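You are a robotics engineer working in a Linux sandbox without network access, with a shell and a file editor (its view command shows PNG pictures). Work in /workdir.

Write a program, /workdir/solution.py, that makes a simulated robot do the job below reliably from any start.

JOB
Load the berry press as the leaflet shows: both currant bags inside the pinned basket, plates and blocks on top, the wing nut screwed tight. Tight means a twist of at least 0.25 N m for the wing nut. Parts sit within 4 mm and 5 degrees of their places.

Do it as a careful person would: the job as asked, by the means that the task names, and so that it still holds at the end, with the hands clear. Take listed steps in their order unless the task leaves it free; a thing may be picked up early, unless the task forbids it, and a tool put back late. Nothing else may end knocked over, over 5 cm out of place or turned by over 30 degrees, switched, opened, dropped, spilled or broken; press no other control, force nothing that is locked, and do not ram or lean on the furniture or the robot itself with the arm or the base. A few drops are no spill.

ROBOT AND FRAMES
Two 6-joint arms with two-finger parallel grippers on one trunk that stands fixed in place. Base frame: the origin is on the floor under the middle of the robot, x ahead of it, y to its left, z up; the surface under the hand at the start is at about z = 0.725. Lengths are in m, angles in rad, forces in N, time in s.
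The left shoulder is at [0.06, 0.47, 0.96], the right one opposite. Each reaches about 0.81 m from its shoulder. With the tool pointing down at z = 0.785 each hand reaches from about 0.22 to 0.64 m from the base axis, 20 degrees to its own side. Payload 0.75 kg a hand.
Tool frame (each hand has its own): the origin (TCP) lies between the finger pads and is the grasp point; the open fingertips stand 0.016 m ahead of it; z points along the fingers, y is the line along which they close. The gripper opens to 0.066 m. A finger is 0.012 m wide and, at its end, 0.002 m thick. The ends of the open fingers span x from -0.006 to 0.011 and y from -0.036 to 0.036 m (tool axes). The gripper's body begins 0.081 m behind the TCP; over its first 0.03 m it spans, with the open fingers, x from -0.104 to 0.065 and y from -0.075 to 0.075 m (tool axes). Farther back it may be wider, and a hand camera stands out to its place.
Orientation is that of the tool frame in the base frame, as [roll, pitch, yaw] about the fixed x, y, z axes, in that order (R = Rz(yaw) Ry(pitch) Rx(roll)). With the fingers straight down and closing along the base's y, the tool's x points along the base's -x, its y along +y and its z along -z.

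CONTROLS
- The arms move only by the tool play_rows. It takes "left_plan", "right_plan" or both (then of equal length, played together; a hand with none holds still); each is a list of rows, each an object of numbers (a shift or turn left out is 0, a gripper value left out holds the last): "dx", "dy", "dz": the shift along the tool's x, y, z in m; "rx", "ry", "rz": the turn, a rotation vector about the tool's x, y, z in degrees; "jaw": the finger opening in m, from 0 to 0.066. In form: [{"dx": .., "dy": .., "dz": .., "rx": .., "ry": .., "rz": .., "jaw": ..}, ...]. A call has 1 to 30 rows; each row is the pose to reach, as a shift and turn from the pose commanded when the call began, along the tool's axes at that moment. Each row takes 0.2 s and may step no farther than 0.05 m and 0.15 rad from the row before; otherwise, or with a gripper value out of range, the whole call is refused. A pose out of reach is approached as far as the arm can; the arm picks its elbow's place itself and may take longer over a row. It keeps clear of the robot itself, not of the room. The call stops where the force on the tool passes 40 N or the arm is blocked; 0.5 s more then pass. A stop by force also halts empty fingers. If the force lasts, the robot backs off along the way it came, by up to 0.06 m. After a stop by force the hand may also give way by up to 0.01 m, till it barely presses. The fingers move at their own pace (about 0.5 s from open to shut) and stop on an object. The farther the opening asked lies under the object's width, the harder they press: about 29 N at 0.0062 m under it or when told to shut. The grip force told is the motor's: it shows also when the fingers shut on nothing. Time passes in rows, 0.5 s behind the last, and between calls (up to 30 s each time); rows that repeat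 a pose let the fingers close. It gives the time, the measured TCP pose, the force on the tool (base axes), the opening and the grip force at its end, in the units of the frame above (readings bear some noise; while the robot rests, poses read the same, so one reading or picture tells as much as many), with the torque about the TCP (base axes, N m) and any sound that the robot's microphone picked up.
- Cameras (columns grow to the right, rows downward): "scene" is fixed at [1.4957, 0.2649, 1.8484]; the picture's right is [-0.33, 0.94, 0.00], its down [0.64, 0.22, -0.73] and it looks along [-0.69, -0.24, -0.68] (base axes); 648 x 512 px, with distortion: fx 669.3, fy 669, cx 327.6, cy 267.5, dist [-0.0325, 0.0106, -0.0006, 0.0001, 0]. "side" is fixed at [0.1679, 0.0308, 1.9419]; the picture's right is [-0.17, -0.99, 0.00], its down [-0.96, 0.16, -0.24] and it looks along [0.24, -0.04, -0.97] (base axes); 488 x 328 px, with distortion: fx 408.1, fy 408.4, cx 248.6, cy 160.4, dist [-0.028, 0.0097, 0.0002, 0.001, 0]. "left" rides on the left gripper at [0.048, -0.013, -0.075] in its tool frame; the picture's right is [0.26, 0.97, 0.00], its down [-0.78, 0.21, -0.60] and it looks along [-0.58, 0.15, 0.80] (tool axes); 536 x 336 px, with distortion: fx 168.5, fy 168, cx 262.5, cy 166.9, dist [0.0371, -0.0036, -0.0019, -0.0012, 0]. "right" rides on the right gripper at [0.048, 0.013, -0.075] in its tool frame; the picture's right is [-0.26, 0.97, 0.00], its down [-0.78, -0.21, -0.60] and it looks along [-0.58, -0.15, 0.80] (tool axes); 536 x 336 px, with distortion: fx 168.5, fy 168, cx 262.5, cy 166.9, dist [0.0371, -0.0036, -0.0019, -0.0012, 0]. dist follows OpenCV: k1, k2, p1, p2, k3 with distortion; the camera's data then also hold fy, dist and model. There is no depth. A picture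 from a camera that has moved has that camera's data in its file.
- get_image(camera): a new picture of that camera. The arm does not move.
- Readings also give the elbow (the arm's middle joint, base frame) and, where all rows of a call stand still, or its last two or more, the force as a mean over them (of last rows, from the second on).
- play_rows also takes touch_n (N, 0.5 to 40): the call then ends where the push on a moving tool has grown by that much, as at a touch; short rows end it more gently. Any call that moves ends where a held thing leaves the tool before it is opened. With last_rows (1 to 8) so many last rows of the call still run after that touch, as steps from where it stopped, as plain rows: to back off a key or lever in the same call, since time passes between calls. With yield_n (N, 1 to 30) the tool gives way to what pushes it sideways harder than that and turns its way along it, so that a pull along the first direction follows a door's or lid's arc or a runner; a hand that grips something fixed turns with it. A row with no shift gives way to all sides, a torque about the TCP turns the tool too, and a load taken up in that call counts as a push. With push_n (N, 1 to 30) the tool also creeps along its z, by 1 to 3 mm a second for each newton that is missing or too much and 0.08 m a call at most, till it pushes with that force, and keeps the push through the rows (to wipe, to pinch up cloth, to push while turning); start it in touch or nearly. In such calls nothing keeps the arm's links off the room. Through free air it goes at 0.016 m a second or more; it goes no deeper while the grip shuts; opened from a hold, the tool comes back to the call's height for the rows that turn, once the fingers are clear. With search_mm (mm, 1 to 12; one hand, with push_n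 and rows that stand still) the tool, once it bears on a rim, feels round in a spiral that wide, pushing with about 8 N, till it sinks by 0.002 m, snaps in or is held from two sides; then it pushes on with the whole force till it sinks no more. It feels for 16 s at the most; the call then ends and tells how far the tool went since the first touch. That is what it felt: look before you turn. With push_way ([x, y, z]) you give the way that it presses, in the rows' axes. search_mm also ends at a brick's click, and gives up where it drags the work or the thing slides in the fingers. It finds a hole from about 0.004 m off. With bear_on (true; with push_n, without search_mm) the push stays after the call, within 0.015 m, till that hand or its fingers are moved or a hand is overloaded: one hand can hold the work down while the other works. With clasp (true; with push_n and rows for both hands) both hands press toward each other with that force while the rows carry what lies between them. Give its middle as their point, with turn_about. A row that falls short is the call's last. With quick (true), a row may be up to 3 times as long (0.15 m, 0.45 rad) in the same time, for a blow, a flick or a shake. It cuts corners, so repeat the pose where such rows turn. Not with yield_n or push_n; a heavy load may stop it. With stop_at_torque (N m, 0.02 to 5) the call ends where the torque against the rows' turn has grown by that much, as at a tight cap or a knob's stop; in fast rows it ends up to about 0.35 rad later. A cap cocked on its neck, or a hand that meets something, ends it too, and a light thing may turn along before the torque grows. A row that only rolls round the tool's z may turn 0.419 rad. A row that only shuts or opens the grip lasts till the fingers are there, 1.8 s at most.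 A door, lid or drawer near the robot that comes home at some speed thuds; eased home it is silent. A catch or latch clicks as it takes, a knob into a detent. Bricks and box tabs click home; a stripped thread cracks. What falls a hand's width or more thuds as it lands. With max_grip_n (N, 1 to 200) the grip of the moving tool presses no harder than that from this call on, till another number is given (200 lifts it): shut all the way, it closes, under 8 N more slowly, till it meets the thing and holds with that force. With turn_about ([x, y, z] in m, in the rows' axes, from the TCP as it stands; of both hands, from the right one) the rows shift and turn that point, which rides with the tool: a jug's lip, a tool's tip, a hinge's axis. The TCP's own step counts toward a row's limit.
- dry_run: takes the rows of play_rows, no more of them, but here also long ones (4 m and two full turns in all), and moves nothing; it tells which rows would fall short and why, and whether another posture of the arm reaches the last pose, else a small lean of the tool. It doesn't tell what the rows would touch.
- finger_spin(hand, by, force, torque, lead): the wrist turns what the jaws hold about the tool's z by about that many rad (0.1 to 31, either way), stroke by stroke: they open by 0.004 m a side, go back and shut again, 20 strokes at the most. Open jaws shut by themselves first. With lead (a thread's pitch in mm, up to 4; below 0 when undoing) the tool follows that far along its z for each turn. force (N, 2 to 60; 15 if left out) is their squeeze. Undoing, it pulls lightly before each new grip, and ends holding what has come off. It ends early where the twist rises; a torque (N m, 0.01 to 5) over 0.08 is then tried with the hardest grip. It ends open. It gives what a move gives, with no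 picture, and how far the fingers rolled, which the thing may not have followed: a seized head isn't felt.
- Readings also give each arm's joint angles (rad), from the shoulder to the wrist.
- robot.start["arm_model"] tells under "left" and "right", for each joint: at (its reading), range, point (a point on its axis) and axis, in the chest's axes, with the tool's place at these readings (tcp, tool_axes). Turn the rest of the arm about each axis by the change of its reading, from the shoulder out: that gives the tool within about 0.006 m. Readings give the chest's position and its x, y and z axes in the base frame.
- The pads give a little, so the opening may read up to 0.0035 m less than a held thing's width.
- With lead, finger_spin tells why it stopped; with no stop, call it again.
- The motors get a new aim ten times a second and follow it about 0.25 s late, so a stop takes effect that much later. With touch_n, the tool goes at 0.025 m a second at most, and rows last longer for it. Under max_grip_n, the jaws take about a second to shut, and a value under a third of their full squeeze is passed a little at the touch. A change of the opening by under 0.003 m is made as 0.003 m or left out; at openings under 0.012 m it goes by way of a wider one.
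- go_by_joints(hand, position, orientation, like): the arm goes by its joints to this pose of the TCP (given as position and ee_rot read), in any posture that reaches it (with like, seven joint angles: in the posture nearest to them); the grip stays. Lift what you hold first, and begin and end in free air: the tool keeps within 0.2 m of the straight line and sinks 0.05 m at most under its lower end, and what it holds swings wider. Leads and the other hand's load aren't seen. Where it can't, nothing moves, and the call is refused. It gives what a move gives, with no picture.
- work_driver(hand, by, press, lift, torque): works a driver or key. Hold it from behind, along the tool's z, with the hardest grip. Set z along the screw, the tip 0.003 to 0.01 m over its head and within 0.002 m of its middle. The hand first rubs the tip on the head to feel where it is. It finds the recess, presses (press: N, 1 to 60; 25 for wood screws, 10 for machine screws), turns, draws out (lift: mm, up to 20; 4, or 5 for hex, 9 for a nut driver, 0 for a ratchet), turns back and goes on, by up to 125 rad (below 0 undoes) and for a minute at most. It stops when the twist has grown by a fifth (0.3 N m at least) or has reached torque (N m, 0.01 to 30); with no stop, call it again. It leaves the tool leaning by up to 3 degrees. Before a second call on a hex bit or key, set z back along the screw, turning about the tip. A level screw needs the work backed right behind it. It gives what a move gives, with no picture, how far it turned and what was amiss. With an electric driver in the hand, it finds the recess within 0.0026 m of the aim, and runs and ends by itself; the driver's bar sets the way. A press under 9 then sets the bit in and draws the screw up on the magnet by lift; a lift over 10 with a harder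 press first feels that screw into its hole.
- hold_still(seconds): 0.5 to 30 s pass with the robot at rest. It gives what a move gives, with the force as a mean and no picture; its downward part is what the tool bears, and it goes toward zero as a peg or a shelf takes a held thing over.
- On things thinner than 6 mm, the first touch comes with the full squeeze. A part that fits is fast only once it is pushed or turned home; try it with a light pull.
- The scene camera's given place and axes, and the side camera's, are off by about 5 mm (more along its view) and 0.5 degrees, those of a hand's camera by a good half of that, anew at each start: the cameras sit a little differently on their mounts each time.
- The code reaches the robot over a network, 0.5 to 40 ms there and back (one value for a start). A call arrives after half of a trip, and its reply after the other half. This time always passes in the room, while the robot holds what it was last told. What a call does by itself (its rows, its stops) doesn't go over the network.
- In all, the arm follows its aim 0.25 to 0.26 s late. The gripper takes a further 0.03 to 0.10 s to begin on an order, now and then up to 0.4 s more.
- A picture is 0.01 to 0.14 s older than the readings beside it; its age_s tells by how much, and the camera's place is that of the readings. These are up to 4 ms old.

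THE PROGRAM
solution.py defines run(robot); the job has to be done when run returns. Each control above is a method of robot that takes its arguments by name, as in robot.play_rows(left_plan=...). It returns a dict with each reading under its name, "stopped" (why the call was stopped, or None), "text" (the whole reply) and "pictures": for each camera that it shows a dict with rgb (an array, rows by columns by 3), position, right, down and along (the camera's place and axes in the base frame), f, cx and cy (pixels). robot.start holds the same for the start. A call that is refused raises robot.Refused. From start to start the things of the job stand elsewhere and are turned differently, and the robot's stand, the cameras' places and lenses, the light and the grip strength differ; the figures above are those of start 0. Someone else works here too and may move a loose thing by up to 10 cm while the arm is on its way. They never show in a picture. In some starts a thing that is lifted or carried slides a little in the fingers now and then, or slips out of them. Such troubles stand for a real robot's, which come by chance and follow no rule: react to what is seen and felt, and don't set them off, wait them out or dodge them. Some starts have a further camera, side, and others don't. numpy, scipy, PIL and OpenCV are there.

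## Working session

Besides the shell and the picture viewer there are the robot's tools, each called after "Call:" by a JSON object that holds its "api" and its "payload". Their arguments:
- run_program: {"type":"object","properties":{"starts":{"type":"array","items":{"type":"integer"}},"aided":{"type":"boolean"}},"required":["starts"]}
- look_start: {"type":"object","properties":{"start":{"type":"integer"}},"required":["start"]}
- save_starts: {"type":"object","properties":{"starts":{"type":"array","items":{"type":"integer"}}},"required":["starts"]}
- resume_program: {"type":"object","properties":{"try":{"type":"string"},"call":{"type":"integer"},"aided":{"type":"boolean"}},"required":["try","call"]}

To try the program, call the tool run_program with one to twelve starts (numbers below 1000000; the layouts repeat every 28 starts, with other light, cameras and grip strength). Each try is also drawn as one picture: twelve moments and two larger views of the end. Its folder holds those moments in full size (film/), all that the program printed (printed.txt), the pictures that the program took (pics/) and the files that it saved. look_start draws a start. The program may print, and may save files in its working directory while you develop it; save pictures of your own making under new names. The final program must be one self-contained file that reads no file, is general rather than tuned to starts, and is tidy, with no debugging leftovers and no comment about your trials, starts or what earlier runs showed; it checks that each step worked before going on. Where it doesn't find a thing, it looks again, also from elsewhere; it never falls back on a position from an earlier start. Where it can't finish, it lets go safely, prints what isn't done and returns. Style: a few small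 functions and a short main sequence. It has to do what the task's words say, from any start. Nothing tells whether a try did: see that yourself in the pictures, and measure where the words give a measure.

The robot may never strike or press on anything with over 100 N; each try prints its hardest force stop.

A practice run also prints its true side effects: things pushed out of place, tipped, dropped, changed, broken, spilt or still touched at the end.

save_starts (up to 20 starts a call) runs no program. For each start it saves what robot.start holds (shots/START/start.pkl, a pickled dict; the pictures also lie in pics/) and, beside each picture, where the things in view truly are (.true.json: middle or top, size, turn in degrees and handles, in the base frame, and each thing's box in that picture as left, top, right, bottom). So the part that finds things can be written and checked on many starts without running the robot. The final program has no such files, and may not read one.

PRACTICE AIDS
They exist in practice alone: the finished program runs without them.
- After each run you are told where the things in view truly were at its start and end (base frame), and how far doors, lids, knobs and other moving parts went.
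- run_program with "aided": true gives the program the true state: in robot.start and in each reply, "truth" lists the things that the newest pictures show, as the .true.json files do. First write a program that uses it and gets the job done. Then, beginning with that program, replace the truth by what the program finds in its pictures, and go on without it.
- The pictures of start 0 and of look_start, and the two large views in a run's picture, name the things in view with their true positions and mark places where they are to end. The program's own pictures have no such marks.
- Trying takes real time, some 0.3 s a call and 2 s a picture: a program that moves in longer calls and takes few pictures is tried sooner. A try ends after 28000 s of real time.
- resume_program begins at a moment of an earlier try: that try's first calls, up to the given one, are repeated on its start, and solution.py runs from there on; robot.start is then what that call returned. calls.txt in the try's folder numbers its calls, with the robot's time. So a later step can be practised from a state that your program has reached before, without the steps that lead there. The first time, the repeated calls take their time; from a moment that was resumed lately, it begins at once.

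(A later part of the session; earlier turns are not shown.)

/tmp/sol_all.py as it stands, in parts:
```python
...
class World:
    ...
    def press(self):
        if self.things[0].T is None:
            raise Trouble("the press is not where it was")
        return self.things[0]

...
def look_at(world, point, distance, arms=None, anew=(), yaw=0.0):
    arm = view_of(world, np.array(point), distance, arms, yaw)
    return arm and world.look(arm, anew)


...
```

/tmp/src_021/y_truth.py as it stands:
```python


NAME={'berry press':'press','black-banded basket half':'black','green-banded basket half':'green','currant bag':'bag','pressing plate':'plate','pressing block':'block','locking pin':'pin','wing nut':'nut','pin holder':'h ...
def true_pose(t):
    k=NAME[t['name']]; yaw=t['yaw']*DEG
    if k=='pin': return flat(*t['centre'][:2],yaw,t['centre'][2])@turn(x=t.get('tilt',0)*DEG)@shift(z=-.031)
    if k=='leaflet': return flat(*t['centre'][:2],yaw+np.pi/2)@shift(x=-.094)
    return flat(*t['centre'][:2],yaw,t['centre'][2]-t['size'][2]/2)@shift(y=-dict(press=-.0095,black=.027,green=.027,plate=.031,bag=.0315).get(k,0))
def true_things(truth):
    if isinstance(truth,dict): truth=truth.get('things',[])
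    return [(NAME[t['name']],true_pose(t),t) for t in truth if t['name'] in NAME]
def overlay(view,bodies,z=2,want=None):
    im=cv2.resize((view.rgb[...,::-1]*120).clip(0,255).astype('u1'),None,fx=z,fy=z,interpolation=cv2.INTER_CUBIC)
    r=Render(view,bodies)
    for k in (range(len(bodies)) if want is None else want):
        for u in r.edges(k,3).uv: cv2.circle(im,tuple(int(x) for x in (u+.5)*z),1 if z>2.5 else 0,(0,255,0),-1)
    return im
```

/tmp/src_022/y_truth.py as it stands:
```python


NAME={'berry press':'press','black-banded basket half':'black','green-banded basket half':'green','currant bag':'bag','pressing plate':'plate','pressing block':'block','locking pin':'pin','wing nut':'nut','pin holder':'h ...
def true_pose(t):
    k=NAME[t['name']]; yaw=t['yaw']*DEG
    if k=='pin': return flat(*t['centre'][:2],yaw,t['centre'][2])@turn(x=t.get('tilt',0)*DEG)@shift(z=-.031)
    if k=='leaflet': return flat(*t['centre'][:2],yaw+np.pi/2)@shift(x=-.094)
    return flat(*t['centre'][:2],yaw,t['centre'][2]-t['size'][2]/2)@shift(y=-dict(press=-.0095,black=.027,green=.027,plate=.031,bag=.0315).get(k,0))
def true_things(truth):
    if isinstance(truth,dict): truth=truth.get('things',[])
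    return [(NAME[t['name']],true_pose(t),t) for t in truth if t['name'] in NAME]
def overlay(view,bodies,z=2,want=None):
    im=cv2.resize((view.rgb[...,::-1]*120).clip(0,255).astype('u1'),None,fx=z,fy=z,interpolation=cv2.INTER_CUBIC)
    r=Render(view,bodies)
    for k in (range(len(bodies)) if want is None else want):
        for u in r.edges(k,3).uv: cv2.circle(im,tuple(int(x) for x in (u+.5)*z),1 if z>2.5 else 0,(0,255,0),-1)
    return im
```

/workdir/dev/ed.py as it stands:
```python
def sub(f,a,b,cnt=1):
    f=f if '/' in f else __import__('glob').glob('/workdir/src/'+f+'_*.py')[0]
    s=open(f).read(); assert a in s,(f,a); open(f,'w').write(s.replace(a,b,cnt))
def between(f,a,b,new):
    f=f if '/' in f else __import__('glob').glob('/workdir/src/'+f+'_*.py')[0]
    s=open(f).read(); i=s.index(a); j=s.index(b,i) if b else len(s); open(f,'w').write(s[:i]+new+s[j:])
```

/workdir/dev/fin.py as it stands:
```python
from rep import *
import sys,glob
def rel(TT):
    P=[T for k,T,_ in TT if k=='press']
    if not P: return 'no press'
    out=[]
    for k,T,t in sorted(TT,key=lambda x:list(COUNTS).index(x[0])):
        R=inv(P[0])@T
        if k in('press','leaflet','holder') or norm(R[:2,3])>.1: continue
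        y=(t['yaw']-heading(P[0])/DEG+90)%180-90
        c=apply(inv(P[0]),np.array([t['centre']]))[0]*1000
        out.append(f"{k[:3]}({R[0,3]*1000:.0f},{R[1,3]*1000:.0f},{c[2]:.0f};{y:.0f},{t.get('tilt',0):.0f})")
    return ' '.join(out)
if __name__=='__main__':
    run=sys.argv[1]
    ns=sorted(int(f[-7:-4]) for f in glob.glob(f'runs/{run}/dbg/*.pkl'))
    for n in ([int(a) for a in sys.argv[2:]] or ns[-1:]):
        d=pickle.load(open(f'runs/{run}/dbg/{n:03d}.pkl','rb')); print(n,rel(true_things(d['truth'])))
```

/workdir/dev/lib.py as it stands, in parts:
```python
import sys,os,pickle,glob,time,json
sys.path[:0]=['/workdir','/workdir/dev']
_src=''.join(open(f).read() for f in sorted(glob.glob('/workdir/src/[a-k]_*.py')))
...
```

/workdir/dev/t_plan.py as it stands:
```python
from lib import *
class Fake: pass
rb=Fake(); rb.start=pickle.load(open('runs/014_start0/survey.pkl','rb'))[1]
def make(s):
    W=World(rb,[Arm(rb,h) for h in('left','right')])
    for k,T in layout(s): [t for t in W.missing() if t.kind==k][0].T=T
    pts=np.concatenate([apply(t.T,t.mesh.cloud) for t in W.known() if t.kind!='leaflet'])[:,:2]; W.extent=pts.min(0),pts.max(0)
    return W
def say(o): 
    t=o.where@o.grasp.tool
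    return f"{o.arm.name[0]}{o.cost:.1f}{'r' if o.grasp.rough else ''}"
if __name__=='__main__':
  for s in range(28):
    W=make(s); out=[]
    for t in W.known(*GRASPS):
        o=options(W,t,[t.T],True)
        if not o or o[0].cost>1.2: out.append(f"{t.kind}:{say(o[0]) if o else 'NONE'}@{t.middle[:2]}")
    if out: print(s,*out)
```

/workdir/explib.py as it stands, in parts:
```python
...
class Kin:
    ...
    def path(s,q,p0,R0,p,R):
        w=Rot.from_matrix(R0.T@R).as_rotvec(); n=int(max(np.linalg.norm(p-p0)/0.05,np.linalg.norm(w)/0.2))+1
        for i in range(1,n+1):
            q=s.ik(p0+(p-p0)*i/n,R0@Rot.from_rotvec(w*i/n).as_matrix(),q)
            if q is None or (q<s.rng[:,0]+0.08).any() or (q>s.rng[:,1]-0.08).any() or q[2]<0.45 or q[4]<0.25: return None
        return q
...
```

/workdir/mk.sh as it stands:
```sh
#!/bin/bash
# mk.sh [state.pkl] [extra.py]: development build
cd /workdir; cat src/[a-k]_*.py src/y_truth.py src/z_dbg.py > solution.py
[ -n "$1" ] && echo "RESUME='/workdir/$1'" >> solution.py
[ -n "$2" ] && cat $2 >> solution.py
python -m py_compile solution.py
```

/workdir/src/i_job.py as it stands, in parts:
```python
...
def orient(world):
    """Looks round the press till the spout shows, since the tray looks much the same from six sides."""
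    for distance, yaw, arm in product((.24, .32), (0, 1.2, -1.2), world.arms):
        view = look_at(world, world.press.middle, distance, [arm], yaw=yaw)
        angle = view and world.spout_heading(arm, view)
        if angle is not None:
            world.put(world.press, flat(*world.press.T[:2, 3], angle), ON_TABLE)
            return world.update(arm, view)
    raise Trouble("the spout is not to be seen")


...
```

View /workdir/v/a.png

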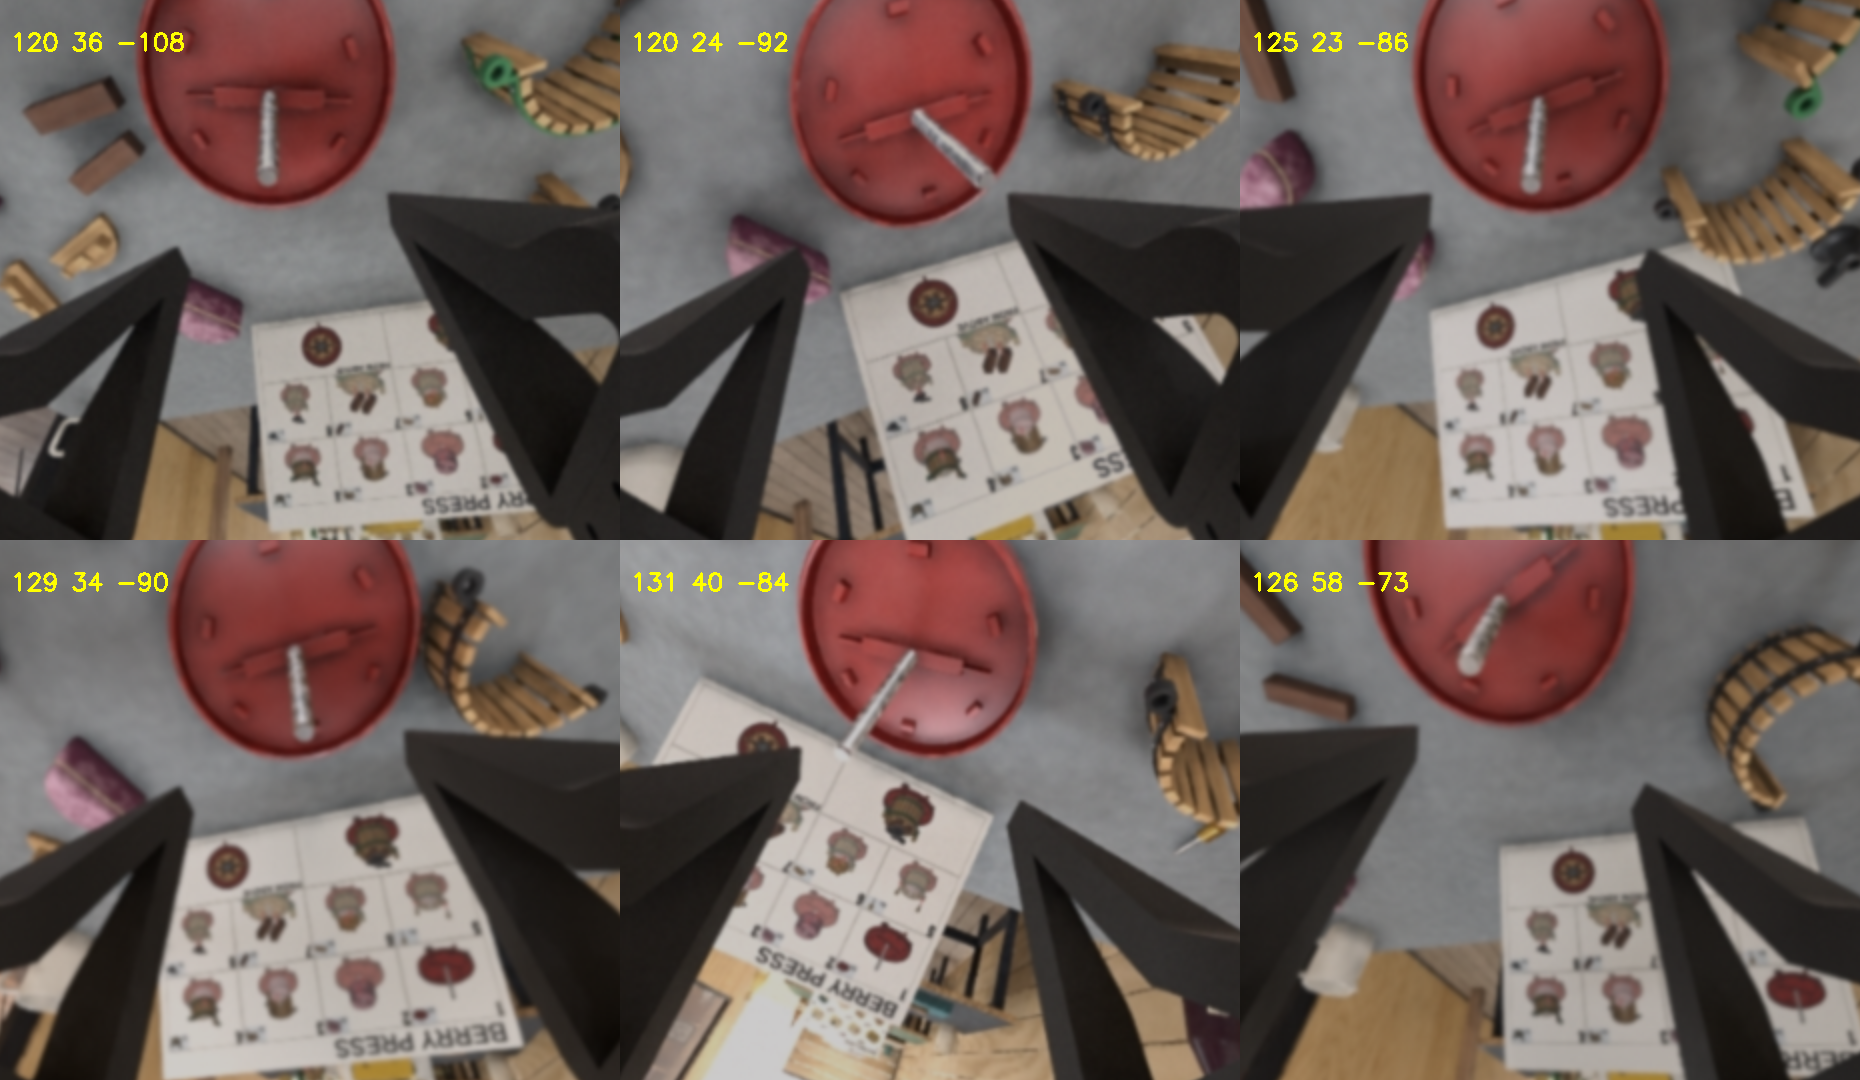

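```bash
cd /workdir; cat > /tmp/e3.py <<'E'
import sys; sys.path.insert(0,'/workdir/dev')
from ed import *
sub('i',"""    for distance, yaw, arm in product((.24, .32), (0, 1.2, -1.2), world.arms):
        view = look_at(world, world.press.middle, distance, [arm], yaw=yaw)
""","""    for yaw, (x, y), arm in product((0, 1.2), ((-.1, 0), (0, -.1), (0, .1), (.1, 0)), world.arms):
        view = look_at(world, world.press.middle + [x, y, 0], .22, [arm], yaw=yaw)
""")
E
python /tmp/e3.py && ./mk.sh; ./py dev/t_seq.py 14 15 16 17 18 19 20 > /tmp/s1.txt & ./py dev/t_seq.py 21 22 23 24 25 26 27 | cut -c1-220; wait; cut -c1-220 /tmp/s1.txt
```

```text
21 bagr1.4 bagr1.8 blal0.4 grel0.0 pinl0.3 PINl3.0 pinl1.5 plar0.7 plar1.4 blor0.7 BLOr3.6 blor0.7 nutl0.3 18s
22 drag[-8.  5.]->[ 0.37 -0.04] bagr1.4 bagr1.8 blal0.3 grel0.0 PINl2.8 pinl1.3 PINl3.3 pinl1.5 plar0.6 plar0.9 blor0.6 blor2.6 nutl0.2 21s
23 drag[-10.   2.]->[0.39 0.02] bagr1.4 bagr1.8 blal0.2 grel0.0 pinl1.3 PINl3.2 pinl1.5 plar0.6 PLAr2.0 plar0.7 blor0.7 BLOl2.8 blol0.7 nutl0.0 22s
24 drag[-11.  -4.]->[0.39 0.  ] bagr1.7 bagr1.7 blal1.4 grel0.0 PINl2.9 pinl1.3 PINl3.4 pinl1.5 plar0.7 plar1.5 blor0.8 blor0.8 nutl0.1 20s
25 drag[-5. -2.]->[0.39 0.  ] bagr1.7 bagr1.7 blal0.2 grel0.0 pinl1.3 PINl3.2 pinl1.5 plar0.6 plar0.9 blor0.7 blor0.9 nutl0.1 17s
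26 drag[-11.   5.]->[0.39 0.  ] bagr1.4 BAGr4.8 bagr1.6 blal0.9 grel0.0 pinl1.6 pinl1.8 plar0.6 PLAr2.3 plar0.6 blor0.7 blor1.2 nutl0.1 17s
27 aside-black:0.2 aside-green:0.4 aside-block:0.6 drag[-5. 11.]->[ 0.37 -0.02] bagr1.4 bagr2.6 blal0.0 grel0.7 PINl2.8 pinl1.3 PINl3.0 pinl1.5 plar0.6 plar0.6 blor0.7 blor1.6 nutl0.1 26s
14 aside-block:0.4 drag[-18.  -2.]->[0.39 0.  ] bagr1.7 bagr2.0 BLAl1.7 blal0.2 grel0.0 PINl2.8 pinl1.3 PINl3.0 pinl1.5 plar0.6 plar0.7 blor0.7 blor0.7 nutl0.1 22s
15 drag[-12.   1.]->[ 0.46 -0.06] bagr1.3 bagr1.3 blal0.8 grel2.4 pinl2.1 pinl2.9 plar0.6 PLAr3.1 plar0.6 blor0.7 blor0.7 nutl1.0 18s
16 aside-block:0.4 drag[-19.  -4.]->[0.39 0.  ] bagr1.7 bagr1.7 blal1.2 grel0.0 PINl2.8 pinl1.3 PINl5.4 pinl1.5 plar0.6 plar0.7 blol0.7 blor0.7 nutl0.1 19s
17 drag[-4.  6.]->[ 0.37 -0.04] bagr1.4 bagr1.8 blal0.3 grel0.0 pinl1.3 PINl4.3 pinl1.5 plar0.6 plar0.8 blor1.0 BLOr6.1 blor0.7 nutl0.6 17s
18 drag[-7.  7.]->[ 0.43 -0.02] bagl1.4 bagr1.8 blal0.8 grel0.0 PINl3.1 pinl1.3 PINl6.1 pinl1.5 plar0.6 PLAr4.9 plar0.7 blor0.7 blor1.0 nutl0.3 23s
19 aside-bag:0.5 aside-block:0.8 drag[-18.  -1.]->[0.39 0.  ] bagl1.4 bagr1.7 blal0.1 grel0.1 pinl1.7 PINl3.0 pinl1.5 plar0.6 plar0.7 blor0.7 blor1.0 nutl0.8 22s
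20 drag[-12.   0.]->[0.39 0.  ] bagr1.7 bagr1.9 blal0.3 grel0.0 pinl2.1 PINl3.2 pinl1.5 plar0.6 plar0.7 blor0.7 blor0.8 nutl0.1 17s
```

Call:
{"api": "run_program", "payload": {"starts": [132,133,134,135,136,137,138,139,140,141,142,143], "aided": true}}

```text
start 132: the program ran to its end; ended at 1447 s after 646 calls; force stops 0; side effects: none; picture: runs/023_start132/film.png
truly, at the start (base frame, m): berry press middle [0.496, -0.006, 0.812], turned -96.0 degrees; black-banded basket half middle [0.405, 0.199, 0.775], turned 149.0 degrees; green-banded basket half middle [0.457, 0.514, 0.775], turned 150.0 degrees; currant bag middle [0.567, -0.236, 0.761], turned -133.0 degrees; pressing plate middle [0.578, -0.425, 0.742], turned 58.0 degrees; pressing block middle [0.316, -0.194, 0.737], turned -145.0 degrees; locking pin middle [0.272, 0.207, 0.733], turned -159.0 degrees; currant bag middle [0.441, -0.177, 0.761], turned 26.0 degrees; pressing plate middle [0.434, -0.377, 0.742], turned 80.0 degrees; pressing block middle [0.398, -0.271, 0.737], turned -101.0 degrees; locking pin middle [0.603, 0.169, 0.733], turned -70.0 degrees; wing nut middle [0.636, 0.388, 0.745], turned -63.0 degrees
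truly, at the end (base frame, m): berry press middle [0.386, 0.012, 0.812], turned -114.0 degrees; black-banded basket half middle [0.421, -0.004, 0.809], turned -113.0 degrees; green-banded basket half middle [0.369, 0.018, 0.809], turned 66.0 degrees; currant bag middle [0.425, -0.003, 0.795], turned -112.0 degrees; pressing plate middle [0.366, 0.02, 0.848], turned 66.0 degrees; pressing block middle [0.388, -0.011, 0.871], turned -113.0 degrees; locking pin middle [0.425, 0.078, 0.848], turned -28.0 degrees; currant bag middle [0.366, 0.019, 0.795], turned 67.0 degrees; pressing plate middle [0.425, -0.004, 0.848], turned -115.0 degrees; pressing block middle [0.403, 0.028, 0.871], turned 69.0 degrees; locking pin middle [0.364, -0.063, 0.848], turned -29.0 degrees; wing nut middle [0.395, 0.008, 0.902], turned -124.0 degrees; pin holder middle [0.39, 0.385, 0.742], turned 0.0 degrees
[84] Trying again: the left arm was stopped: stopped in row 5 (left hand): the held thing left the tool; the commanded pose is now the measured one

start 133: the program ran to its end; ended at 1405 s after 635 calls; force stops 0; side effects: none; picture: runs/023_start133/film.png
truly, at the start (base frame, m): berry press middle [0.397, -0.037, 0.812], turned -88.0 degrees; black-banded basket half middle [0.25, 0.188, 0.775], turned 82.0 degrees; green-banded basket half middle [0.436, 0.196, 0.775], turned -9.0 degrees; currant bag middle [0.548, -0.389, 0.761], turned -88.0 degrees; pressing plate middle [0.377, -0.217, 0.742], turned -52.0 degrees; pressing block middle [0.251, -0.197, 0.737], turned 145.0 degrees; locking pin middle [0.359, 0.119, 0.733], turned -90.0 degrees; currant bag middle [0.353, -0.343, 0.761], turned -159.0 degrees; pressing plate middle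 [0.29, -0.47, 0.742], turned 75.0 degrees; pressing block middle [0.444, -0.367, 0.737], turned -180.0 degrees; locking pin middle [0.317, 0.316, 0.754], turned -155.0 degrees; wing nut middle [0.493, 0.332, 0.745], turned -118.0 degrees; leaflet middle [0.679, -0.08, 0.858], turned -80.0 degrees; pin holder middle [0.278, 0.356, 0.742], turned -23.0 degrees
truly, at the end (base frame, m): berry press middle [0.4, -0.03, 0.812], turned -123.0 degrees; black-banded basket half middle [0.433, -0.05, 0.809], turned -122.0 degrees; green-banded basket half middle [0.383, -0.02, 0.809], turned 58.0 degrees; currant bag middle [0.438, -0.051, 0.795], turned -122.0 degrees; pressing plate middle [0.436, -0.051, 0.848], turned -123.0 degrees; pressing block middle [0.419, -0.016, 0.871], turned 58.0 degrees; locking pin middle [0.368, -0.1, 0.848], turned 55.0 degrees; currant bag middle [0.382, -0.017, 0.795], turned 57.0 degrees; pressing plate middle [0.382, -0.016, 0.848], turned 57.0 degrees; pressing block middle [0.4, -0.051, 0.871], turned 58.0 degrees; locking pin middle [0.449, 0.031, 0.848], turned 11.0 degrees; wing nut middle [0.408, -0.035, 0.902], turned -123.0 degrees; pin holder middle [0.278, 0.356, 0.742], turned -23.0 degrees
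[130] Trying again: the plate is not where it was

start 134: the program ran to its end; ended at 1427 s after 666 calls; force stops 0; side effects: none; picture: runs/023_start134/film.png
truly, at the start (base frame, m): berry press middle [0.434, -0.092, 0.812], turned -87.0 degrees; black-banded basket half middle [0.535, 0.141, 0.775], turned -88.0 degrees; green-banded basket half middle [0.426, 0.131, 0.775], turned 89.0 degrees; currant bag middle [0.534, -0.309, 0.761], turned -94.0 degrees; pressing plate middle [0.661, -0.463, 0.742], turned -167.0 degrees; pressing block middle [0.319, -0.298, 0.737], turned -16.0 degrees; locking pin middle [0.264, 0.093, 0.733], turned -6.0 degrees; currant bag middle [0.441, -0.294, 0.761], turned 53.0 degrees; pressing plate middle [0.452, -0.486, 0.742], turned 74.0 degrees; pressing block middle [0.632, -0.305, 0.737], turned 64.0 degrees; locking pin middle [0.296, 0.19, 0.733], turned -4.0 degrees; wing nut middle [0.607, 0.315, 0.745], turned 166.0 degrees; pin holder middle [0.39, 0.285, 0.742], turned 0.0 degrees; leaflet middle [0.757, -0.005, 0.858], turned -101.0 degrees
truly, at the end (base frame, m): berry press middle [0.362, -0.049, 0.812], turned -88.0 degrees; black-banded basket half middle [0.399, -0.046, 0.809], turned -88.0 degrees; green-banded basket half middle [0.343, -0.049, 0.809], turned 92.0 degrees; currant bag middle [0.34, -0.047, 0.795], turned 92.0 degrees; pressing plate middle [0.34, -0.05, 0.848], turned 91.0 degrees; pressing block middle [0.371, -0.027, 0.871], turned 94.0 degrees; locking pin middle [0.374, -0.124, 0.848], turned 89.0 degrees; currant bag middle [0.403, -0.046, 0.795], turned -91.0 degrees; pressing plate middle [0.403, -0.045, 0.848], turned -89.0 degrees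; pressing block middle [0.374, -0.068, 0.871], turned 95.0 degrees; locking pin middle [0.369, 0.029, 0.848], turned 4.0 degrees; wing nut middle [0.371, -0.048, 0.902], turned 77.0 degrees; pin holder middle [0.39, 0.285, 0.742], turned 0.0 degrees
[163] The plate sits badly and is taken again.
[165] Trying again: the fingers did not get round the plate
[167] The plate sits badly and is taken again.

start 135: the program ran to its end; ended at 1381 s after 622 calls; force stops 0; side effects: none; picture: runs/023_start135/film.png
truly, at the start (base frame, m): berry press middle [0.471, -0.009, 0.812], turned -87.0 degrees; black-banded basket half middle [0.591, 0.241, 0.775], turned -76.0 degrees; green-banded basket half middle [0.345, 0.218, 0.775], turned 145.0 degrees; currant bag middle [0.691, -0.283, 0.761], turned 41.0 degrees; pressing plate middle [0.513, -0.382, 0.742], turned 13.0 degrees; pressing block middle [0.281, -0.091, 0.737], turned 157.0 degrees; locking pin middle [0.29, 0.366, 0.733], turned 129.0 degrees; currant bag middle [0.442, -0.21, 0.761], turned 81.0 degrees; pressing plate middle [0.56, -0.227, 0.742], turned 175.0 degrees; pressing block middle [0.332, -0.353, 0.737], turned -109.0 degrees; locking pin middle [0.71, 0.356, 0.733], turned -75.0 degrees; wing nut middle [0.506, 0.397, 0.745], turned -95.0 degrees
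truly, at the end (base frame, m): berry press middle [0.399, 0.029, 0.812], turned -82.0 degrees; black-banded basket half middle [0.437, 0.034, 0.809], turned -82.0 degrees; green-banded basket half middle [0.38, 0.026, 0.809], turned 98.0 degrees; currant bag middle [0.44, 0.035, 0.795], turned -82.0 degrees; pressing plate middle [0.377, 0.026, 0.848], turned 97.0 degrees; pressing block middle [0.404, 0.051, 0.871], turned -81.0 degrees; locking pin middle [0.419, -0.047, 0.848], turned 64.0 degrees; currant bag middle [0.376, 0.026, 0.795], turned 98.0 degrees; pressing plate middle [0.439, 0.036, 0.848], turned -82.0 degrees; pressing block middle [0.41, 0.011, 0.871], turned 98.0 degrees; locking pin middle [0.399, 0.106, 0.848], turned -2.0 degrees; wing nut middle [0.409, 0.031, 0.902], turned 32.0 degrees; pin holder middle [0.39, 0.385, 0.742], turned 0.0 degrees
[26] Trying again: the bag is not where it was

start 136: the program ran to its end; ended at 1565 s after 687 calls; force stops 0; side effects: none; picture: runs/023_start136/film.png
truly, at the start (base frame, m): berry press middle [0.484, 0.034, 0.812], turned -91.0 degrees; black-banded basket half middle [0.66, 0.369, 0.775], turned 100.0 degrees; green-banded basket half middle [0.48, 0.205, 0.775], turned -176.0 degrees; currant bag middle [0.555, -0.227, 0.761], turned 92.0 degrees; pressing plate middle [0.588, -0.392, 0.742], turned -59.0 degrees; pressing block middle [0.417, -0.445, 0.737], turned 103.0 degrees; locking pin middle [0.348, 0.459, 0.733], turned -79.0 degrees; currant bag middle [0.415, -0.187, 0.761], turned 158.0 degrees; pressing plate middle [0.281, -0.128, 0.742], turned 164.0 degrees; pressing block middle [0.326, -0.359, 0.737], turned 127.0 degrees; locking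 pin middle [0.344, 0.247, 0.733], turned -79.0 degrees; wing nut middle [0.506, 0.381, 0.745], turned -92.0 degrees; pin holder middle [0.39, 0.385, 0.742], turned 0.0 degrees; leaflet middle [0.713, -0.047, 0.858], turned -90.0 degrees
truly, at the end (base frame, m): berry press middle [0.388, -0.006, 0.812], turned -104.0 degrees; black-banded basket half middle [0.425, -0.014, 0.809], turned -104.0 degrees; green-banded basket half middle [0.37, -0.001, 0.809], turned 76.0 degrees; currant bag middle [0.365, 0.001, 0.795], turned 76.0 degrees; pressing plate middle [0.367, 0.001, 0.848], turned 76.0 degrees; pressing block middle [0.402, 0.013, 0.871], turned -104.0 degrees; locking pin middle [0.38, -0.082, 0.848], turned 42.0 degrees; currant bag middle [0.429, -0.014, 0.795], turned -104.0 degrees; pressing plate middle [0.428, -0.015, 0.848], turned -104.0 degrees; pressing block middle [0.395, -0.027, 0.871], turned -104.0 degrees; locking pin middle [0.416, 0.067, 0.848], turned 13.0 degrees; wing nut middle [0.397, -0.008, 0.902], turned 63.0 degrees; pin holder middle [0.39, 0.385, 0.742], turned 0.0 degrees
[112] Trying again: the pin is not where it was

start 137: the program ran to its end; ended at 1319 s after 590 calls; force stops 0; side effects: none; picture: runs/023_start137/film.png
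truly, at the start (base frame, m): berry press middle [0.424, 0.011, 0.812], turned -90.0 degrees; black-banded basket half middle [0.536, 0.242, 0.775], turned 79.0 degrees; green-banded basket half middle [0.341, 0.218, 0.775], turned -20.0 degrees; currant bag middle [0.679, -0.322, 0.761], turned -168.0 degrees; pressing plate middle [0.576, -0.259, 0.742], turned 95.0 degrees; pressing block middle [0.39, -0.156, 0.737], turned 116.0 degrees; locking pin middle [0.291, 0.336, 0.733], turned 66.0 degrees; currant bag middle [0.452, -0.269, 0.761], turned -92.0 degrees; pressing plate middle [0.35, -0.366, 0.742], turned 169.0 degrees; pressing block middle [0.295, -0.15, 0.737], turned -178.0 degrees; locking pin middle [0.386, 0.323, 0.733], turned -94.0 degrees; wing nut middle [0.548, 0.407, 0.745], turned -134.0 degrees; pin holder middle [0.39, 0.385, 0.742], turned 0.0 degrees
truly, at the end (base frame, m): berry press middle [0.385, 0.008, 0.812], turned -83.0 degrees; black-banded basket half middle [0.422, 0.013, 0.809], turned -84.0 degrees; green-banded basket half middle [0.366, 0.005, 0.809], turned 97.0 degrees; currant bag middle [0.362, 0.007, 0.795], turned 97.0 degrees; pressing plate middle [0.364, 0.006, 0.848], turned 97.0 degrees; pressing block middle [0.398, -0.01, 0.871], turned 97.0 degrees; locking pin middle [0.385, 0.086, 0.848], turned -3.0 degrees; currant bag middle [0.427, 0.013, 0.795], turned -83.0 degrees; pressing plate middle [0.426, 0.013, 0.848], turned -84.0 degrees; pressing block middle [0.391, 0.03, 0.871], turned 97.0 degrees; locking pin middle [0.422, -0.071, 0.767], turned 113.0 degrees; wing nut middle [0.394, 0.009, 0.902], turned 81.0 degrees; pin holder middle [0.39, 0.385, 0.742], turned 0.0 degrees

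start 138: the program ran to its end; ended at 1463 s after 671 calls; force stops 0; side effects: none; picture: runs/023_start138/film.png
truly, at the start (base frame, m): berry press middle [0.49, -0.057, 0.812], turned -98.0 degrees; black-banded basket half middle [0.482, 0.159, 0.775], turned 158.0 degrees; green-banded basket half middle [0.309, 0.189, 0.775], turned -90.0 degrees; currant bag middle [0.664, -0.138, 0.761], turned -95.0 degrees; pressing plate middle [0.511, -0.282, 0.742], turned 64.0 degrees; pressing block middle [0.529, -0.411, 0.737], turned -63.0 degrees; locking pin middle [0.333, 0.319, 0.733], turned 84.0 degrees; currant bag middle [0.356, -0.336, 0.761], turned -104.0 degrees; pressing plate middle [0.673, -0.41, 0.742], turned 156.0 degrees; pressing block middle [0.311, -0.164, 0.737], turned 103.0 degrees; locking pin middle [0.319, 0.361, 0.733], turned -169.0 degrees; wing nut middle [0.636, 0.424, 0.745], turned 175.0 degrees; pin holder middle [0.44, 0.335, 0.742], turned 0.0 degrees
truly, at the end (base frame, m): berry press middle [0.392, 0.008, 0.812], turned -109.0 degrees; black-banded basket half middle [0.427, -0.004, 0.809], turned -109.0 degrees; green-banded basket half middle [0.373, 0.014, 0.809], turned 71.0 degrees; currant bag middle [0.431, -0.005, 0.795], turned -109.0 degrees; pressing plate middle [0.431, -0.004, 0.848], turned -109.0 degrees; pressing block middle [0.395, -0.014, 0.871], turned -108.0 degrees; locking pin middle [0.425, 0.078, 0.848], turned -29.0 degrees; currant bag middle [0.369, 0.014, 0.795], turned 73.0 degrees; pressing plate middle [0.372, 0.016, 0.848], turned 71.0 degrees; pressing block middle [0.406, 0.026, 0.871], turned -109.0 degrees; locking pin middle [0.376, -0.069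, 0.848], turned 71.0 degrees; wing nut middle [0.401, 0.005, 0.902], turned 111.0 degrees; pin holder middle [0.44, 0.335, 0.742], turned 0.0 degrees

start 139: the program ran to its end; ended at 1670 s after 749 calls; force stops 0; side effects: none; picture: runs/023_start139/film.png
truly, at the start (base frame, m): berry press middle [0.415, -0.14, 0.812], turned -1.0 degrees; black-banded basket half middle [0.479, 0.083, 0.775], turned 115.0 degrees; green-banded basket half middle [0.339, 0.08, 0.775], turned 91.0 degrees; currant bag middle [0.49, -0.575, 0.761], turned -155.0 degrees; pressing plate middle [0.628, -0.383, 0.742], turned 93.0 degrees; pressing block middle [0.243, -0.053, 0.737], turned -73.0 degrees; locking pin middle [0.501, 0.226, 0.733], turned 32.0 degrees; currant bag middle [0.265, -0.495, 0.761], turned 132.0 degrees; pressing plate middle [0.407, -0.406, 0.742], turned -17.0 degrees; pressing block middle [0.228, -0.191, 0.737], turned 36.0 degrees; locking pin middle [0.312, 0.208, 0.733], turned -113.0 degrees; wing nut middle [0.486, 0.349, 0.745], turned -129.0 degrees; pin holder middle [0.34, 0.285, 0.742], turned 0.0 degrees; leaflet middle [0.704, -0.035, 0.858], turned -97.0 degrees
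truly, at the end (base frame, m): berry press middle [0.38, -0.011, 0.812], turned -11.0 degrees; black-banded basket half middle [0.388, 0.027, 0.809], turned -10.0 degrees; green-banded basket half middle [0.378, -0.029, 0.809], turned 170.0 degrees; currant bag middle [0.389, 0.032, 0.795], turned -9.0 degrees; pressing plate middle [0.388, 0.029, 0.848], turned -11.0 degrees; pressing block middle [0.363, 0.001, 0.871], turned 171.0 degrees; locking pin middle [0.459, -0.016, 0.848], turned 6.0 degrees; currant bag middle [0.376, -0.033, 0.795], turned 170.0 degrees; pressing plate middle [0.378, -0.032, 0.848], turned 170.0 degrees; pressing block middle [0.403, -0.004, 0.871], turned -9.0 degrees; locking pin middle [0.307, 0.013, 0.848], turned 75.0 degrees; wing nut middle [0.382, -0.001, 0.902], turned -118.0 degrees; pin holder middle [0.34, 0.285, 0.742], turned 0.0 degrees

start 140: the program ran to its end; ended at 1519 s after 686 calls; force stops 0; side effects: none; picture: runs/023_start140/film.png
truly, at the start (base frame, m): berry press middle [0.551, -0.1, 0.812], turned -90.0 degrees; black-banded basket half middle [0.61, 0.106, 0.775], turned -90.0 degrees; green-banded basket half middle [0.483, 0.11, 0.775], turned 81.0 degrees; currant bag middle [0.653, -0.367, 0.761], turned -13.0 degrees; pressing plate middle [0.753, -0.478, 0.742], turned -63.0 degrees; pressing block middle [0.442, -0.258, 0.737], turned -126.0 degrees; locking pin middle [0.384, 0.198, 0.733], turned 11.0 degrees; currant bag middle [0.384, -0.152, 0.761], turned 90.0 degrees; pressing plate middle [0.547, -0.343, 0.742], turned -97.0 degrees; pressing block middle [0.403, -0.335, 0.737], turned -89.0 degrees; locking pin middle [0.596, 0.251, 0.733],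 turned 90.0 degrees; wing nut middle [0.472, 0.419, 0.745], turned -24.0 degrees; pin holder middle [0.49, 0.285, 0.742], turned 0.0 degrees
truly, at the end (base frame, m): berry press middle [0.417, -0.014, 0.812], turned -96.0 degrees; black-banded basket half middle [0.455, -0.017, 0.809], turned -96.0 degrees; green-banded basket half middle [0.398, -0.011, 0.809], turned 83.0 degrees; currant bag middle [0.394, -0.012, 0.795], turned 85.0 degrees; pressing plate middle [0.396, -0.012, 0.848], turned 83.0 degrees; pressing block middle [0.426, -0.035, 0.871], turned -97.0 degrees; locking pin middle [0.435, 0.062, 0.848], turned -13.0 degrees; currant bag middle [0.46, -0.019, 0.795], turned -96.0 degrees; pressing plate middle [0.458, -0.019, 0.848], turned -96.0 degrees; pressing block middle [0.428, 0.005, 0.871], turned 83.0 degrees; locking pin middle [0.418, -0.09, 0.848], turned 77.0 degrees; wing nut middle [0.427, -0.015, 0.902], turned 57.0 degrees; pin holder middle [0.49, 0.285, 0.742], turned 0.0 degrees

start 141: the program ran to its end; ended at 1459 s after 651 calls; force stops 0; side effects: none; picture: runs/023_start141/film.png
truly, at the start (base frame, m): berry press middle [0.434, -0.083, 0.812], turned -102.0 degrees; black-banded basket half middle [0.402, 0.119, 0.775], turned 165.0 degrees; green-banded basket half middle [0.503, 0.314, 0.775], turned -22.0 degrees; currant bag middle [0.277, -0.477, 0.761], turned 150.0 degrees; pressing plate middle [0.456, -0.339, 0.742], turned 92.0 degrees; pressing block middle [0.39, -0.502, 0.737], turned -21.0 degrees; locking pin middle [0.217, 0.238, 0.733], turned 141.0 degrees; currant bag middle [0.35, -0.26, 0.761], turned 159.0 degrees; pressing plate middle [0.57, -0.453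, 0.742], turned -134.0 degrees; pressing block middle [0.242, -0.112, 0.737], turned 122.0 degrees; locking pin middle [0.593, 0.104, 0.733], turned -169.0 degrees; wing nut middle [0.283, 0.39, 0.745], turned 126.0 degrees; pin holder middle [0.34, 0.285, 0.742], turned 0.0 degrees
truly, at the end (base frame, m): berry press middle [0.364, -0.041, 0.812], turned -112.0 degrees; black-banded basket half middle [0.399, -0.055, 0.809], turned -112.0 degrees; green-banded basket half middle [0.346, -0.033, 0.809], turned 68.0 degrees; currant bag middle [0.401, -0.055, 0.795], turned -113.0 degrees; pressing plate middle [0.402, -0.056, 0.848], turned -113.0 degrees; pressing block middle [0.366, -0.063, 0.871], turned -111.0 degrees; locking pin middle [0.344, -0.116, 0.848], turned 54.0 degrees; currant bag middle [0.343, -0.032, 0.795], turned 69.0 degrees; pressing plate middle [0.345, -0.032, 0.848], turned 68.0 degrees; pressing block middle [0.379, -0.024, 0.871], turned -113.0 degrees; locking pin middle [0.401, 0.027, 0.848], turned -10.0 degrees; wing nut middle [0.373, -0.045, 0.902], turned -69.0 degrees; pin holder middle [0.34, 0.285, 0.742], turned 0.0 degrees

start 142: the program ran to its end; ended at 1549 s after 703 calls; force stops 0; side effects: none; picture: runs/023_start142/film.png
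truly, at the start (base frame, m): berry press middle [0.555, -0.106, 0.812], turned -98.0 degrees; black-banded basket half middle [0.587, 0.092, 0.775], turned -159.0 degrees; green-banded basket half middle [0.435, 0.124, 0.775], turned 87.0 degrees; currant bag middle [0.533, -0.337, 0.761], turned -107.0 degrees; pressing plate middle [0.466, -0.501, 0.742], turned 86.0 degrees; pressing block middle [0.344, 0.065, 0.737], turned 2.0 degrees; locking pin middle [0.472, 0.379, 0.733], turned -77.0 degrees; currant bag middle [0.751, -0.326, 0.761], turned 0.0 degrees; pressing plate middle [0.413, -0.346, 0.742], turned 179.0 degrees; pressing block middle [0.629, -0.447, 0.737], turned -172.0 degrees; locking pin middle [0.619, 0.192, 0.733], turned 110.0 degrees; wing nut middle [0.327, 0.3, 0.745], turned -159.0 degrees; pin holder middle [0.44, 0.285, 0.742], turned 0.0 degrees
truly, at the end (base frame, m): berry press middle [0.368, -0.058, 0.812], turned -102.0 degrees; black-banded basket half middle [0.406, -0.065, 0.809], turned -101.0 degrees; green-banded basket half middle [0.35, -0.054, 0.809], turned 78.0 degrees; currant bag middle [0.348, -0.052, 0.795], turned 77.0 degrees; pressing plate middle [0.41, -0.065, 0.848], turned -102.0 degrees; pressing block middle [0.384, -0.038, 0.871], turned -101.0 degrees; locking pin middle [0.393, 0.015, 0.848], turned -16.0 degrees; currant bag middle [0.409, -0.066, 0.795], turned -101.0 degrees; pressing plate middle [0.348, -0.052, 0.848], turned 78.0 degrees; pressing block middle [0.376, -0.08, 0.871], turned -100.0 degrees; locking pin middle [0.363, -0.134, 0.848], turned 45.0 degrees; wing nut middle [0.378, -0.06, 0.902], turned -109.0 degrees; pin holder middle [0.44, 0.285, 0.742], turned 0.0 degrees

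start 143: the program ran to its end; ended at 1314 s after 583 calls; force stops 0; side effects: none; picture: runs/023_start143/film.png
truly, at the start (base frame, m): berry press middle [0.451, -0.05, 0.812], turned -90.0 degrees; black-banded basket half middle [0.519, 0.19, 0.775], turned -98.0 degrees; green-banded basket half middle [0.286, 0.367, 0.775], turned 85.0 degrees; currant bag middle [0.678, -0.275, 0.761], turned 102.0 degrees; pressing plate middle [0.557, -0.336, 0.742], turned -72.0 degrees; pressing block middle [0.553, -0.206, 0.737], turned 67.0 degrees; locking pin middle [0.303, 0.211, 0.733], turned 156.0 degrees; currant bag middle [0.337, -0.218, 0.761], turned -46.0 degrees; pressing plate middle [0.431, -0.349, 0.742], turned -84.0 degrees; pressing block middle [0.333, -0.322, 0.737], turned 57.0 degrees; locking pin middle [0.338, 0.113, 0.733], turned -173.0 degrees; wing nut middle [0.642, 0.308, 0.745], turned 9.0 degrees; pin holder middle [0.39, 0.335, 0.742], turned 0.0 degrees
truly, at the end (base frame, m): berry press middle [0.397, -0.001, 0.812], turned -90.0 degrees; black-banded basket half middle [0.435, -0.002, 0.809], turned -91.0 degrees; green-banded basket half middle [0.377, -0.002, 0.809], turned 89.0 degrees; currant bag middle [0.439, -0.002, 0.795], turned -91.0 degrees; pressing plate middle [0.439, -0.002, 0.848], turned -91.0 degrees; pressing block middle [0.406, 0.019, 0.871], turned 89.0 degrees; locking pin middle [0.408, 0.075, 0.848], turned -6.0 degrees; currant bag middle [0.374, -0.002, 0.795], turned 91.0 degrees; pressing plate middle [0.375, 0.0, 0.848], turned 89.0 degrees; pressing block middle [0.408, -0.022, 0.871], turned -91.0 degrees; locking pin middle [0.405, -0.079, 0.848], turned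 66.0 degrees; wing nut middle [0.406, -0.001, 0.902], turned -61.0 degrees; pin holder middle [0.39, 0.335, 0.742], turned 0.0 degrees
```

```bash
cd /workdir; for r in $(ls runs | grep ^023_); do echo -n "$r "; ./py dev/fin.py $r; done | cut -c1-260; grep -n "take.*pin\|seat pin\|let_go" runs/023_start137/log.txt | cut -c1-170 | tail -22
```

```text
023_start132 226 bla(1,2,85;1,0) gre(1,-0,85;0,0) bag(-1,1,71;2,0) bag(1,1,71;1,0) pla(1,-0,124;0,0) pla(-2,2,124;-1,0) blo(20,2,147;1,0) blo(-22,-0,147;3,0) nut(-0,0,178;-10,0) pin(-76,-1,124;86,0) pin(77,1,124;85,0)
023_start133 227 bla(-1,2,85;1,0) gre(0,-2,85;1,0) bag(-3,2,71;1,0) bag(-1,-0,71;0,0) pla(-2,1,124;0,0) pla(-2,-1,124;0,0) blo(-22,-1,147;1,0) blo(18,2,147;1,0) nut(-0,-0,178;0,0) pin(76,2,124;-2,0) pin(-78,-2,124;-46,0)
023_start134 242 bla(-2,1,85;0,0) gre(-1,-1,85;0,0) bag(-3,0,70;0,0) bag(-3,0,70;-3,0) pla(1,-1,123;-1,0) pla(-3,1,123;-1,0) blo(-22,0,146;2,0) blo(19,2,146;3,0) nut(-1,-0,178;-15,0) pin(75,-0,123;-3,0) pin(-78,0,123;-88,0)
023_start135 212 bla(0,2,85;0,0) gre(0,-2,85;0,0) bag(-0,0,70;0,0) bag(-0,-1,70;0,0) pla(0,-1,123;-1,0) pla(-1,0,123;0,0) blo(-21,-1,146;1,0) blo(19,-1,146;0,0) nut(-1,1,178;-66,0) pin(78,-0,123;-34,0) pin(-76,1,123;80,0)
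023_start136 238 bla(-1,1,85;0,0) gre(-0,-1,85;0,0) bag(-1,-2,71;0,0) bag(-2,1,71;0,0) pla(-2,-1,124;0,0) pla(-1,0,124;0,0) blo(-22,-1,147;0,0) blo(19,2,147;0,0) nut(-0,-0,178;-13,0) pin(76,1,124;-34,0) pin(-78,0,124;-63,0)
023_start137 211 bla(-1,1,85;-1,0) gre(1,-2,85;0,0) bag(-2,-1,70;0,0) bag(0,1,70;0,0) pla(-1,0,123;0,0) pla(-1,1,123;-1,0) blo(19,1,146;0,0) blo(-21,-1,146;0,0) nut(0,-0,178;-16,0) pin(-77,0,123;80,0) pin(91,-12,42;16,90)
023_start138 235 bla(-0,0,85;0,0) gre(1,-2,85;0,0) bag(-0,0,70;0,0) bag(1,-2,70;2,0) pla(-1,0,123;0,0) pla(-1,-0,123;0,0) blo(20,0,146;1,0) blo(-22,-2,146;0,0) nut(-0,-0,178;40,0) pin(-77,-1,123;80,0) pin(78,0,123;0,0)
023_start139 265 bla(1,2,85;1,0) gre(1,-1,85;1,0) bag(2,3,70;2,0) bag(-0,-0,70;1,0) pla(0,0,123;0,0) pla(2,0,123;1,0) blo(-19,-1,146;2,0) blo(21,2,146;2,0) nut(0,1,178;73,0) pin(79,1,123;17,0) pin(-76,0,123;86,0)
023_start140 248 bla(-1,2,85;0,0) gre(-1,-2,85;-1,0) bag(-0,-1,70;1,0) bag(0,2,70;0,0) pla(1,0,123;-1,0) pla(1,1,123;0,0) blo(20,2,146;-1,0) blo(-20,-1,146;-1,0) nut(-0,1,178;-27,0) pin(-77,0,123;83,0) pin(75,-1,123;-7,0)
023_start141 233 bla(-0,1,85;0,0) gre(-1,-2,85;0,0) bag(-1,-1,71;-1,0) bag(-1,-1,71;1,0) pla(-1,0,124;-1,0) pla(-1,1,124;0,0) blo(20,1,147;1,0) blo(-21,-2,147;-1,0) nut(0,0,178;43,0) pin(77,0,124;-14,0) pin(-77,-1,124;-78,0)
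023_start142 260 bla(-1,2,85;1,0) gre(-0,-1,85;0,0) bag(-1,1,70;-1,0) bag(-0,1,70;1,0) pla(-2,2,123;0,0) pla(-2,1,123;0,0) blo(-23,2,146;1,0) blo(20,3,146;2,0) nut(-0,1,178;-7,0) pin(-77,-0,123;86,0) pin(75,1,123;-33,0)
023_start143 204 bla(1,2,85;-1,0) gre(1,-3,85;-1,0) bag(0,1,70;-1,0) bag(0,-1,70;1,0) pla(0,2,123;-1,0) pla(-0,-1,123;-1,0) blo(-20,-1,146;-1,0) blo(21,1,146;-1,0) nut(0,-1,178;29,0) pin(-76,1,123;84,0) pin(78,-2,123;-24,0)
60:>> let_go c98 
78:>> let_go c125 
101:>> let_go c162 
121:>> let_go c195 
129:>> take c206 pin left cost 1.3 seat (1, 260) contact [ 0.  0. 52.] toolz [-0.0, -0.8, -0.6] spare 0.016 rough False
140:>> let_go c227 
146:   seat pin 1 0.33 est(-76.4 0.8 92.2 -0.6 -1.0 79.7) true(-77.3 1.0 92.5 0.0 0.0 80.0) tilt 0
148:>> take c238 pin left cost 3.2 seat None contact [ 0.  0. 51.] toolz [-0.1, -0.99, -0.0] spare 0.016 rough True
156:>> let_go c254 
162:   seat pin 1 0.40 est(-76.5 1.2 92.5 -0.4 -0.8 79.4) true(-77.3 1.0 92.5 0.0 0.0 80.0) tilt 0
164:>> take c265 pin left cost 2.0 seat (0, 160) contact [ 0.  0. 52.] toolz [-0.0, -0.84, -0.54] spare 0.016 rough False
174:>> let_go c283 
180:   seat pin 1 0.40 est(-76.3 0.8 93.0 -0.3 -1.2 79.4) true(-77.4 0.0 92.5 0.0 0.0 79.0) tilt 0
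181:   seat pin 0 0.85 est(78.2 2.8 94.3 -0.3 -1.0 160.2) true(91.5 -12.2 42.5 16.7 -118.7 -118.7) tilt 90
196:>> let_go c319 
215:>> let_go c351 
234:>> let_go c378 
253:>> let_go c409 
271:>> let_go c438 
382:   seat pin 1 0.25 est(-77.3 0.3 91.7 -0.3 0.2 78.8) true(-77.4 0.0 92.5 0.0 0.0 80.0) tilt 0
383:   seat pin 0 0.86 est(77.4 -2.5 94.0 -4.0 8.2 161.4) true(91.5 -12.2 42.5 16.7 -118.7 -118.7) tilt 90
389:>> let_go c585 
```

```bash
cd /workdir; sed -n 164,182p runs/023_start137/log.txt | sed -E 's/ c[0-9]+ [0-9]+s//; s/  +/ /g' | sed -E 's/ (pre|bla|gre|bag|pla|blo|nut|hol|lea):\.?[0-9.]+//g' | cut -c1-200; ./py dev/fin.py 023_start137 107 108 109 110 111 112 113 114 115 116 | sed -E 's/(bla|gre|bag)\([^)]*\) //g'
```

```text
>> take c265 pin left cost 2.0 seat (0, 160) contact [ 0. 0. 52.] toolz [-0.0, -0.84, -0.54] spare 0.016 rough False
111 l [480 331 65] w32.0 pin:0.49
112 l [479 332 34] w32.0 pin:0.40
113 l [479 333 40] w14.3 *pin:0.35 hand (-0.1 -1.3 -1.0 -0.1 0.6 0.1)
>> lower c273 
114 l [399 -63 210] w14.3 *pin:0.27 hand (-0.2 -1.2 0.0 0.1 -0.3 -0.1) goal (-0.2 0.3 58.5 -0.7 -0.3 0.5)
115 l [398 -64 197] w14.3 *pin:0.26 hand (-0.2 -1.2 0.0 0.1 -0.3 -0.1) goal (-0.9 -0.1 44.8 -0.1 0.1 0.1)
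116 l [399 -64 184] w14.3 *pin:0.26 hand (-0.2 -1.2 0.0 0.1 -0.3 -0.1) goal (-0.9 -0.4 32.0 -0.2 0.2 0.3)
117 l [399 -65 169] w14.3 *pin:0.22 hand (-0.2 -1.2 0.0 0.1 -0.3 -0.1) goal (-0.6 -0.8 17.1 -0.3 0.1 0.2)
118 l [400 -65 155] w14.3 *pin:0.13 hand (-0.2 -1.2 0.0 0.1 -0.3 -0.1) goal (1.9 -1.1 3.2 -0.4 -0.6 0.1)
>> let_go c283 
119 l [401 -64 206] w36.2 pin:0.00
>> install c286 
>> correction c286 
120 l [386 17 252] w66.0 pin:0.00 pin:0.49
121 l [404 41 246] w66.0 pin:0.56
 seat pin 1 0.40 est(-76.3 0.8 93.0 -0.3 -1.2 79.4) true(-77.4 0.0 92.5 0.0 0.0 79.0) tilt 0
 seat pin 0 0.85 est(78.2 2.8 94.3 -0.3 -1.0 160.2) true(91.5 -12.2 42.5 16.7 -118.7 -118.7) tilt 90
122 r [ 565 -259 180] w65.9
107 pin(-77,1,123;80,0)
108 pin(-77,1,123;80,0)
109 pin(-77,1,123;80,0)
110 pin(-77,1,123;80,0)
111 pin(-77,1,123;80,0)
112 pin(-77,1,123;80,0)
113 pin(-77,1,123;80,0)
114 pin(-77,1,123;80,0) pin(78,0,180;-5,18)
115 pin(-77,1,123;80,0) pin(78,-1,167;-5,18)
116 pin(-77,1,123;80,0) pin(79,-1,154;-5,18)
```

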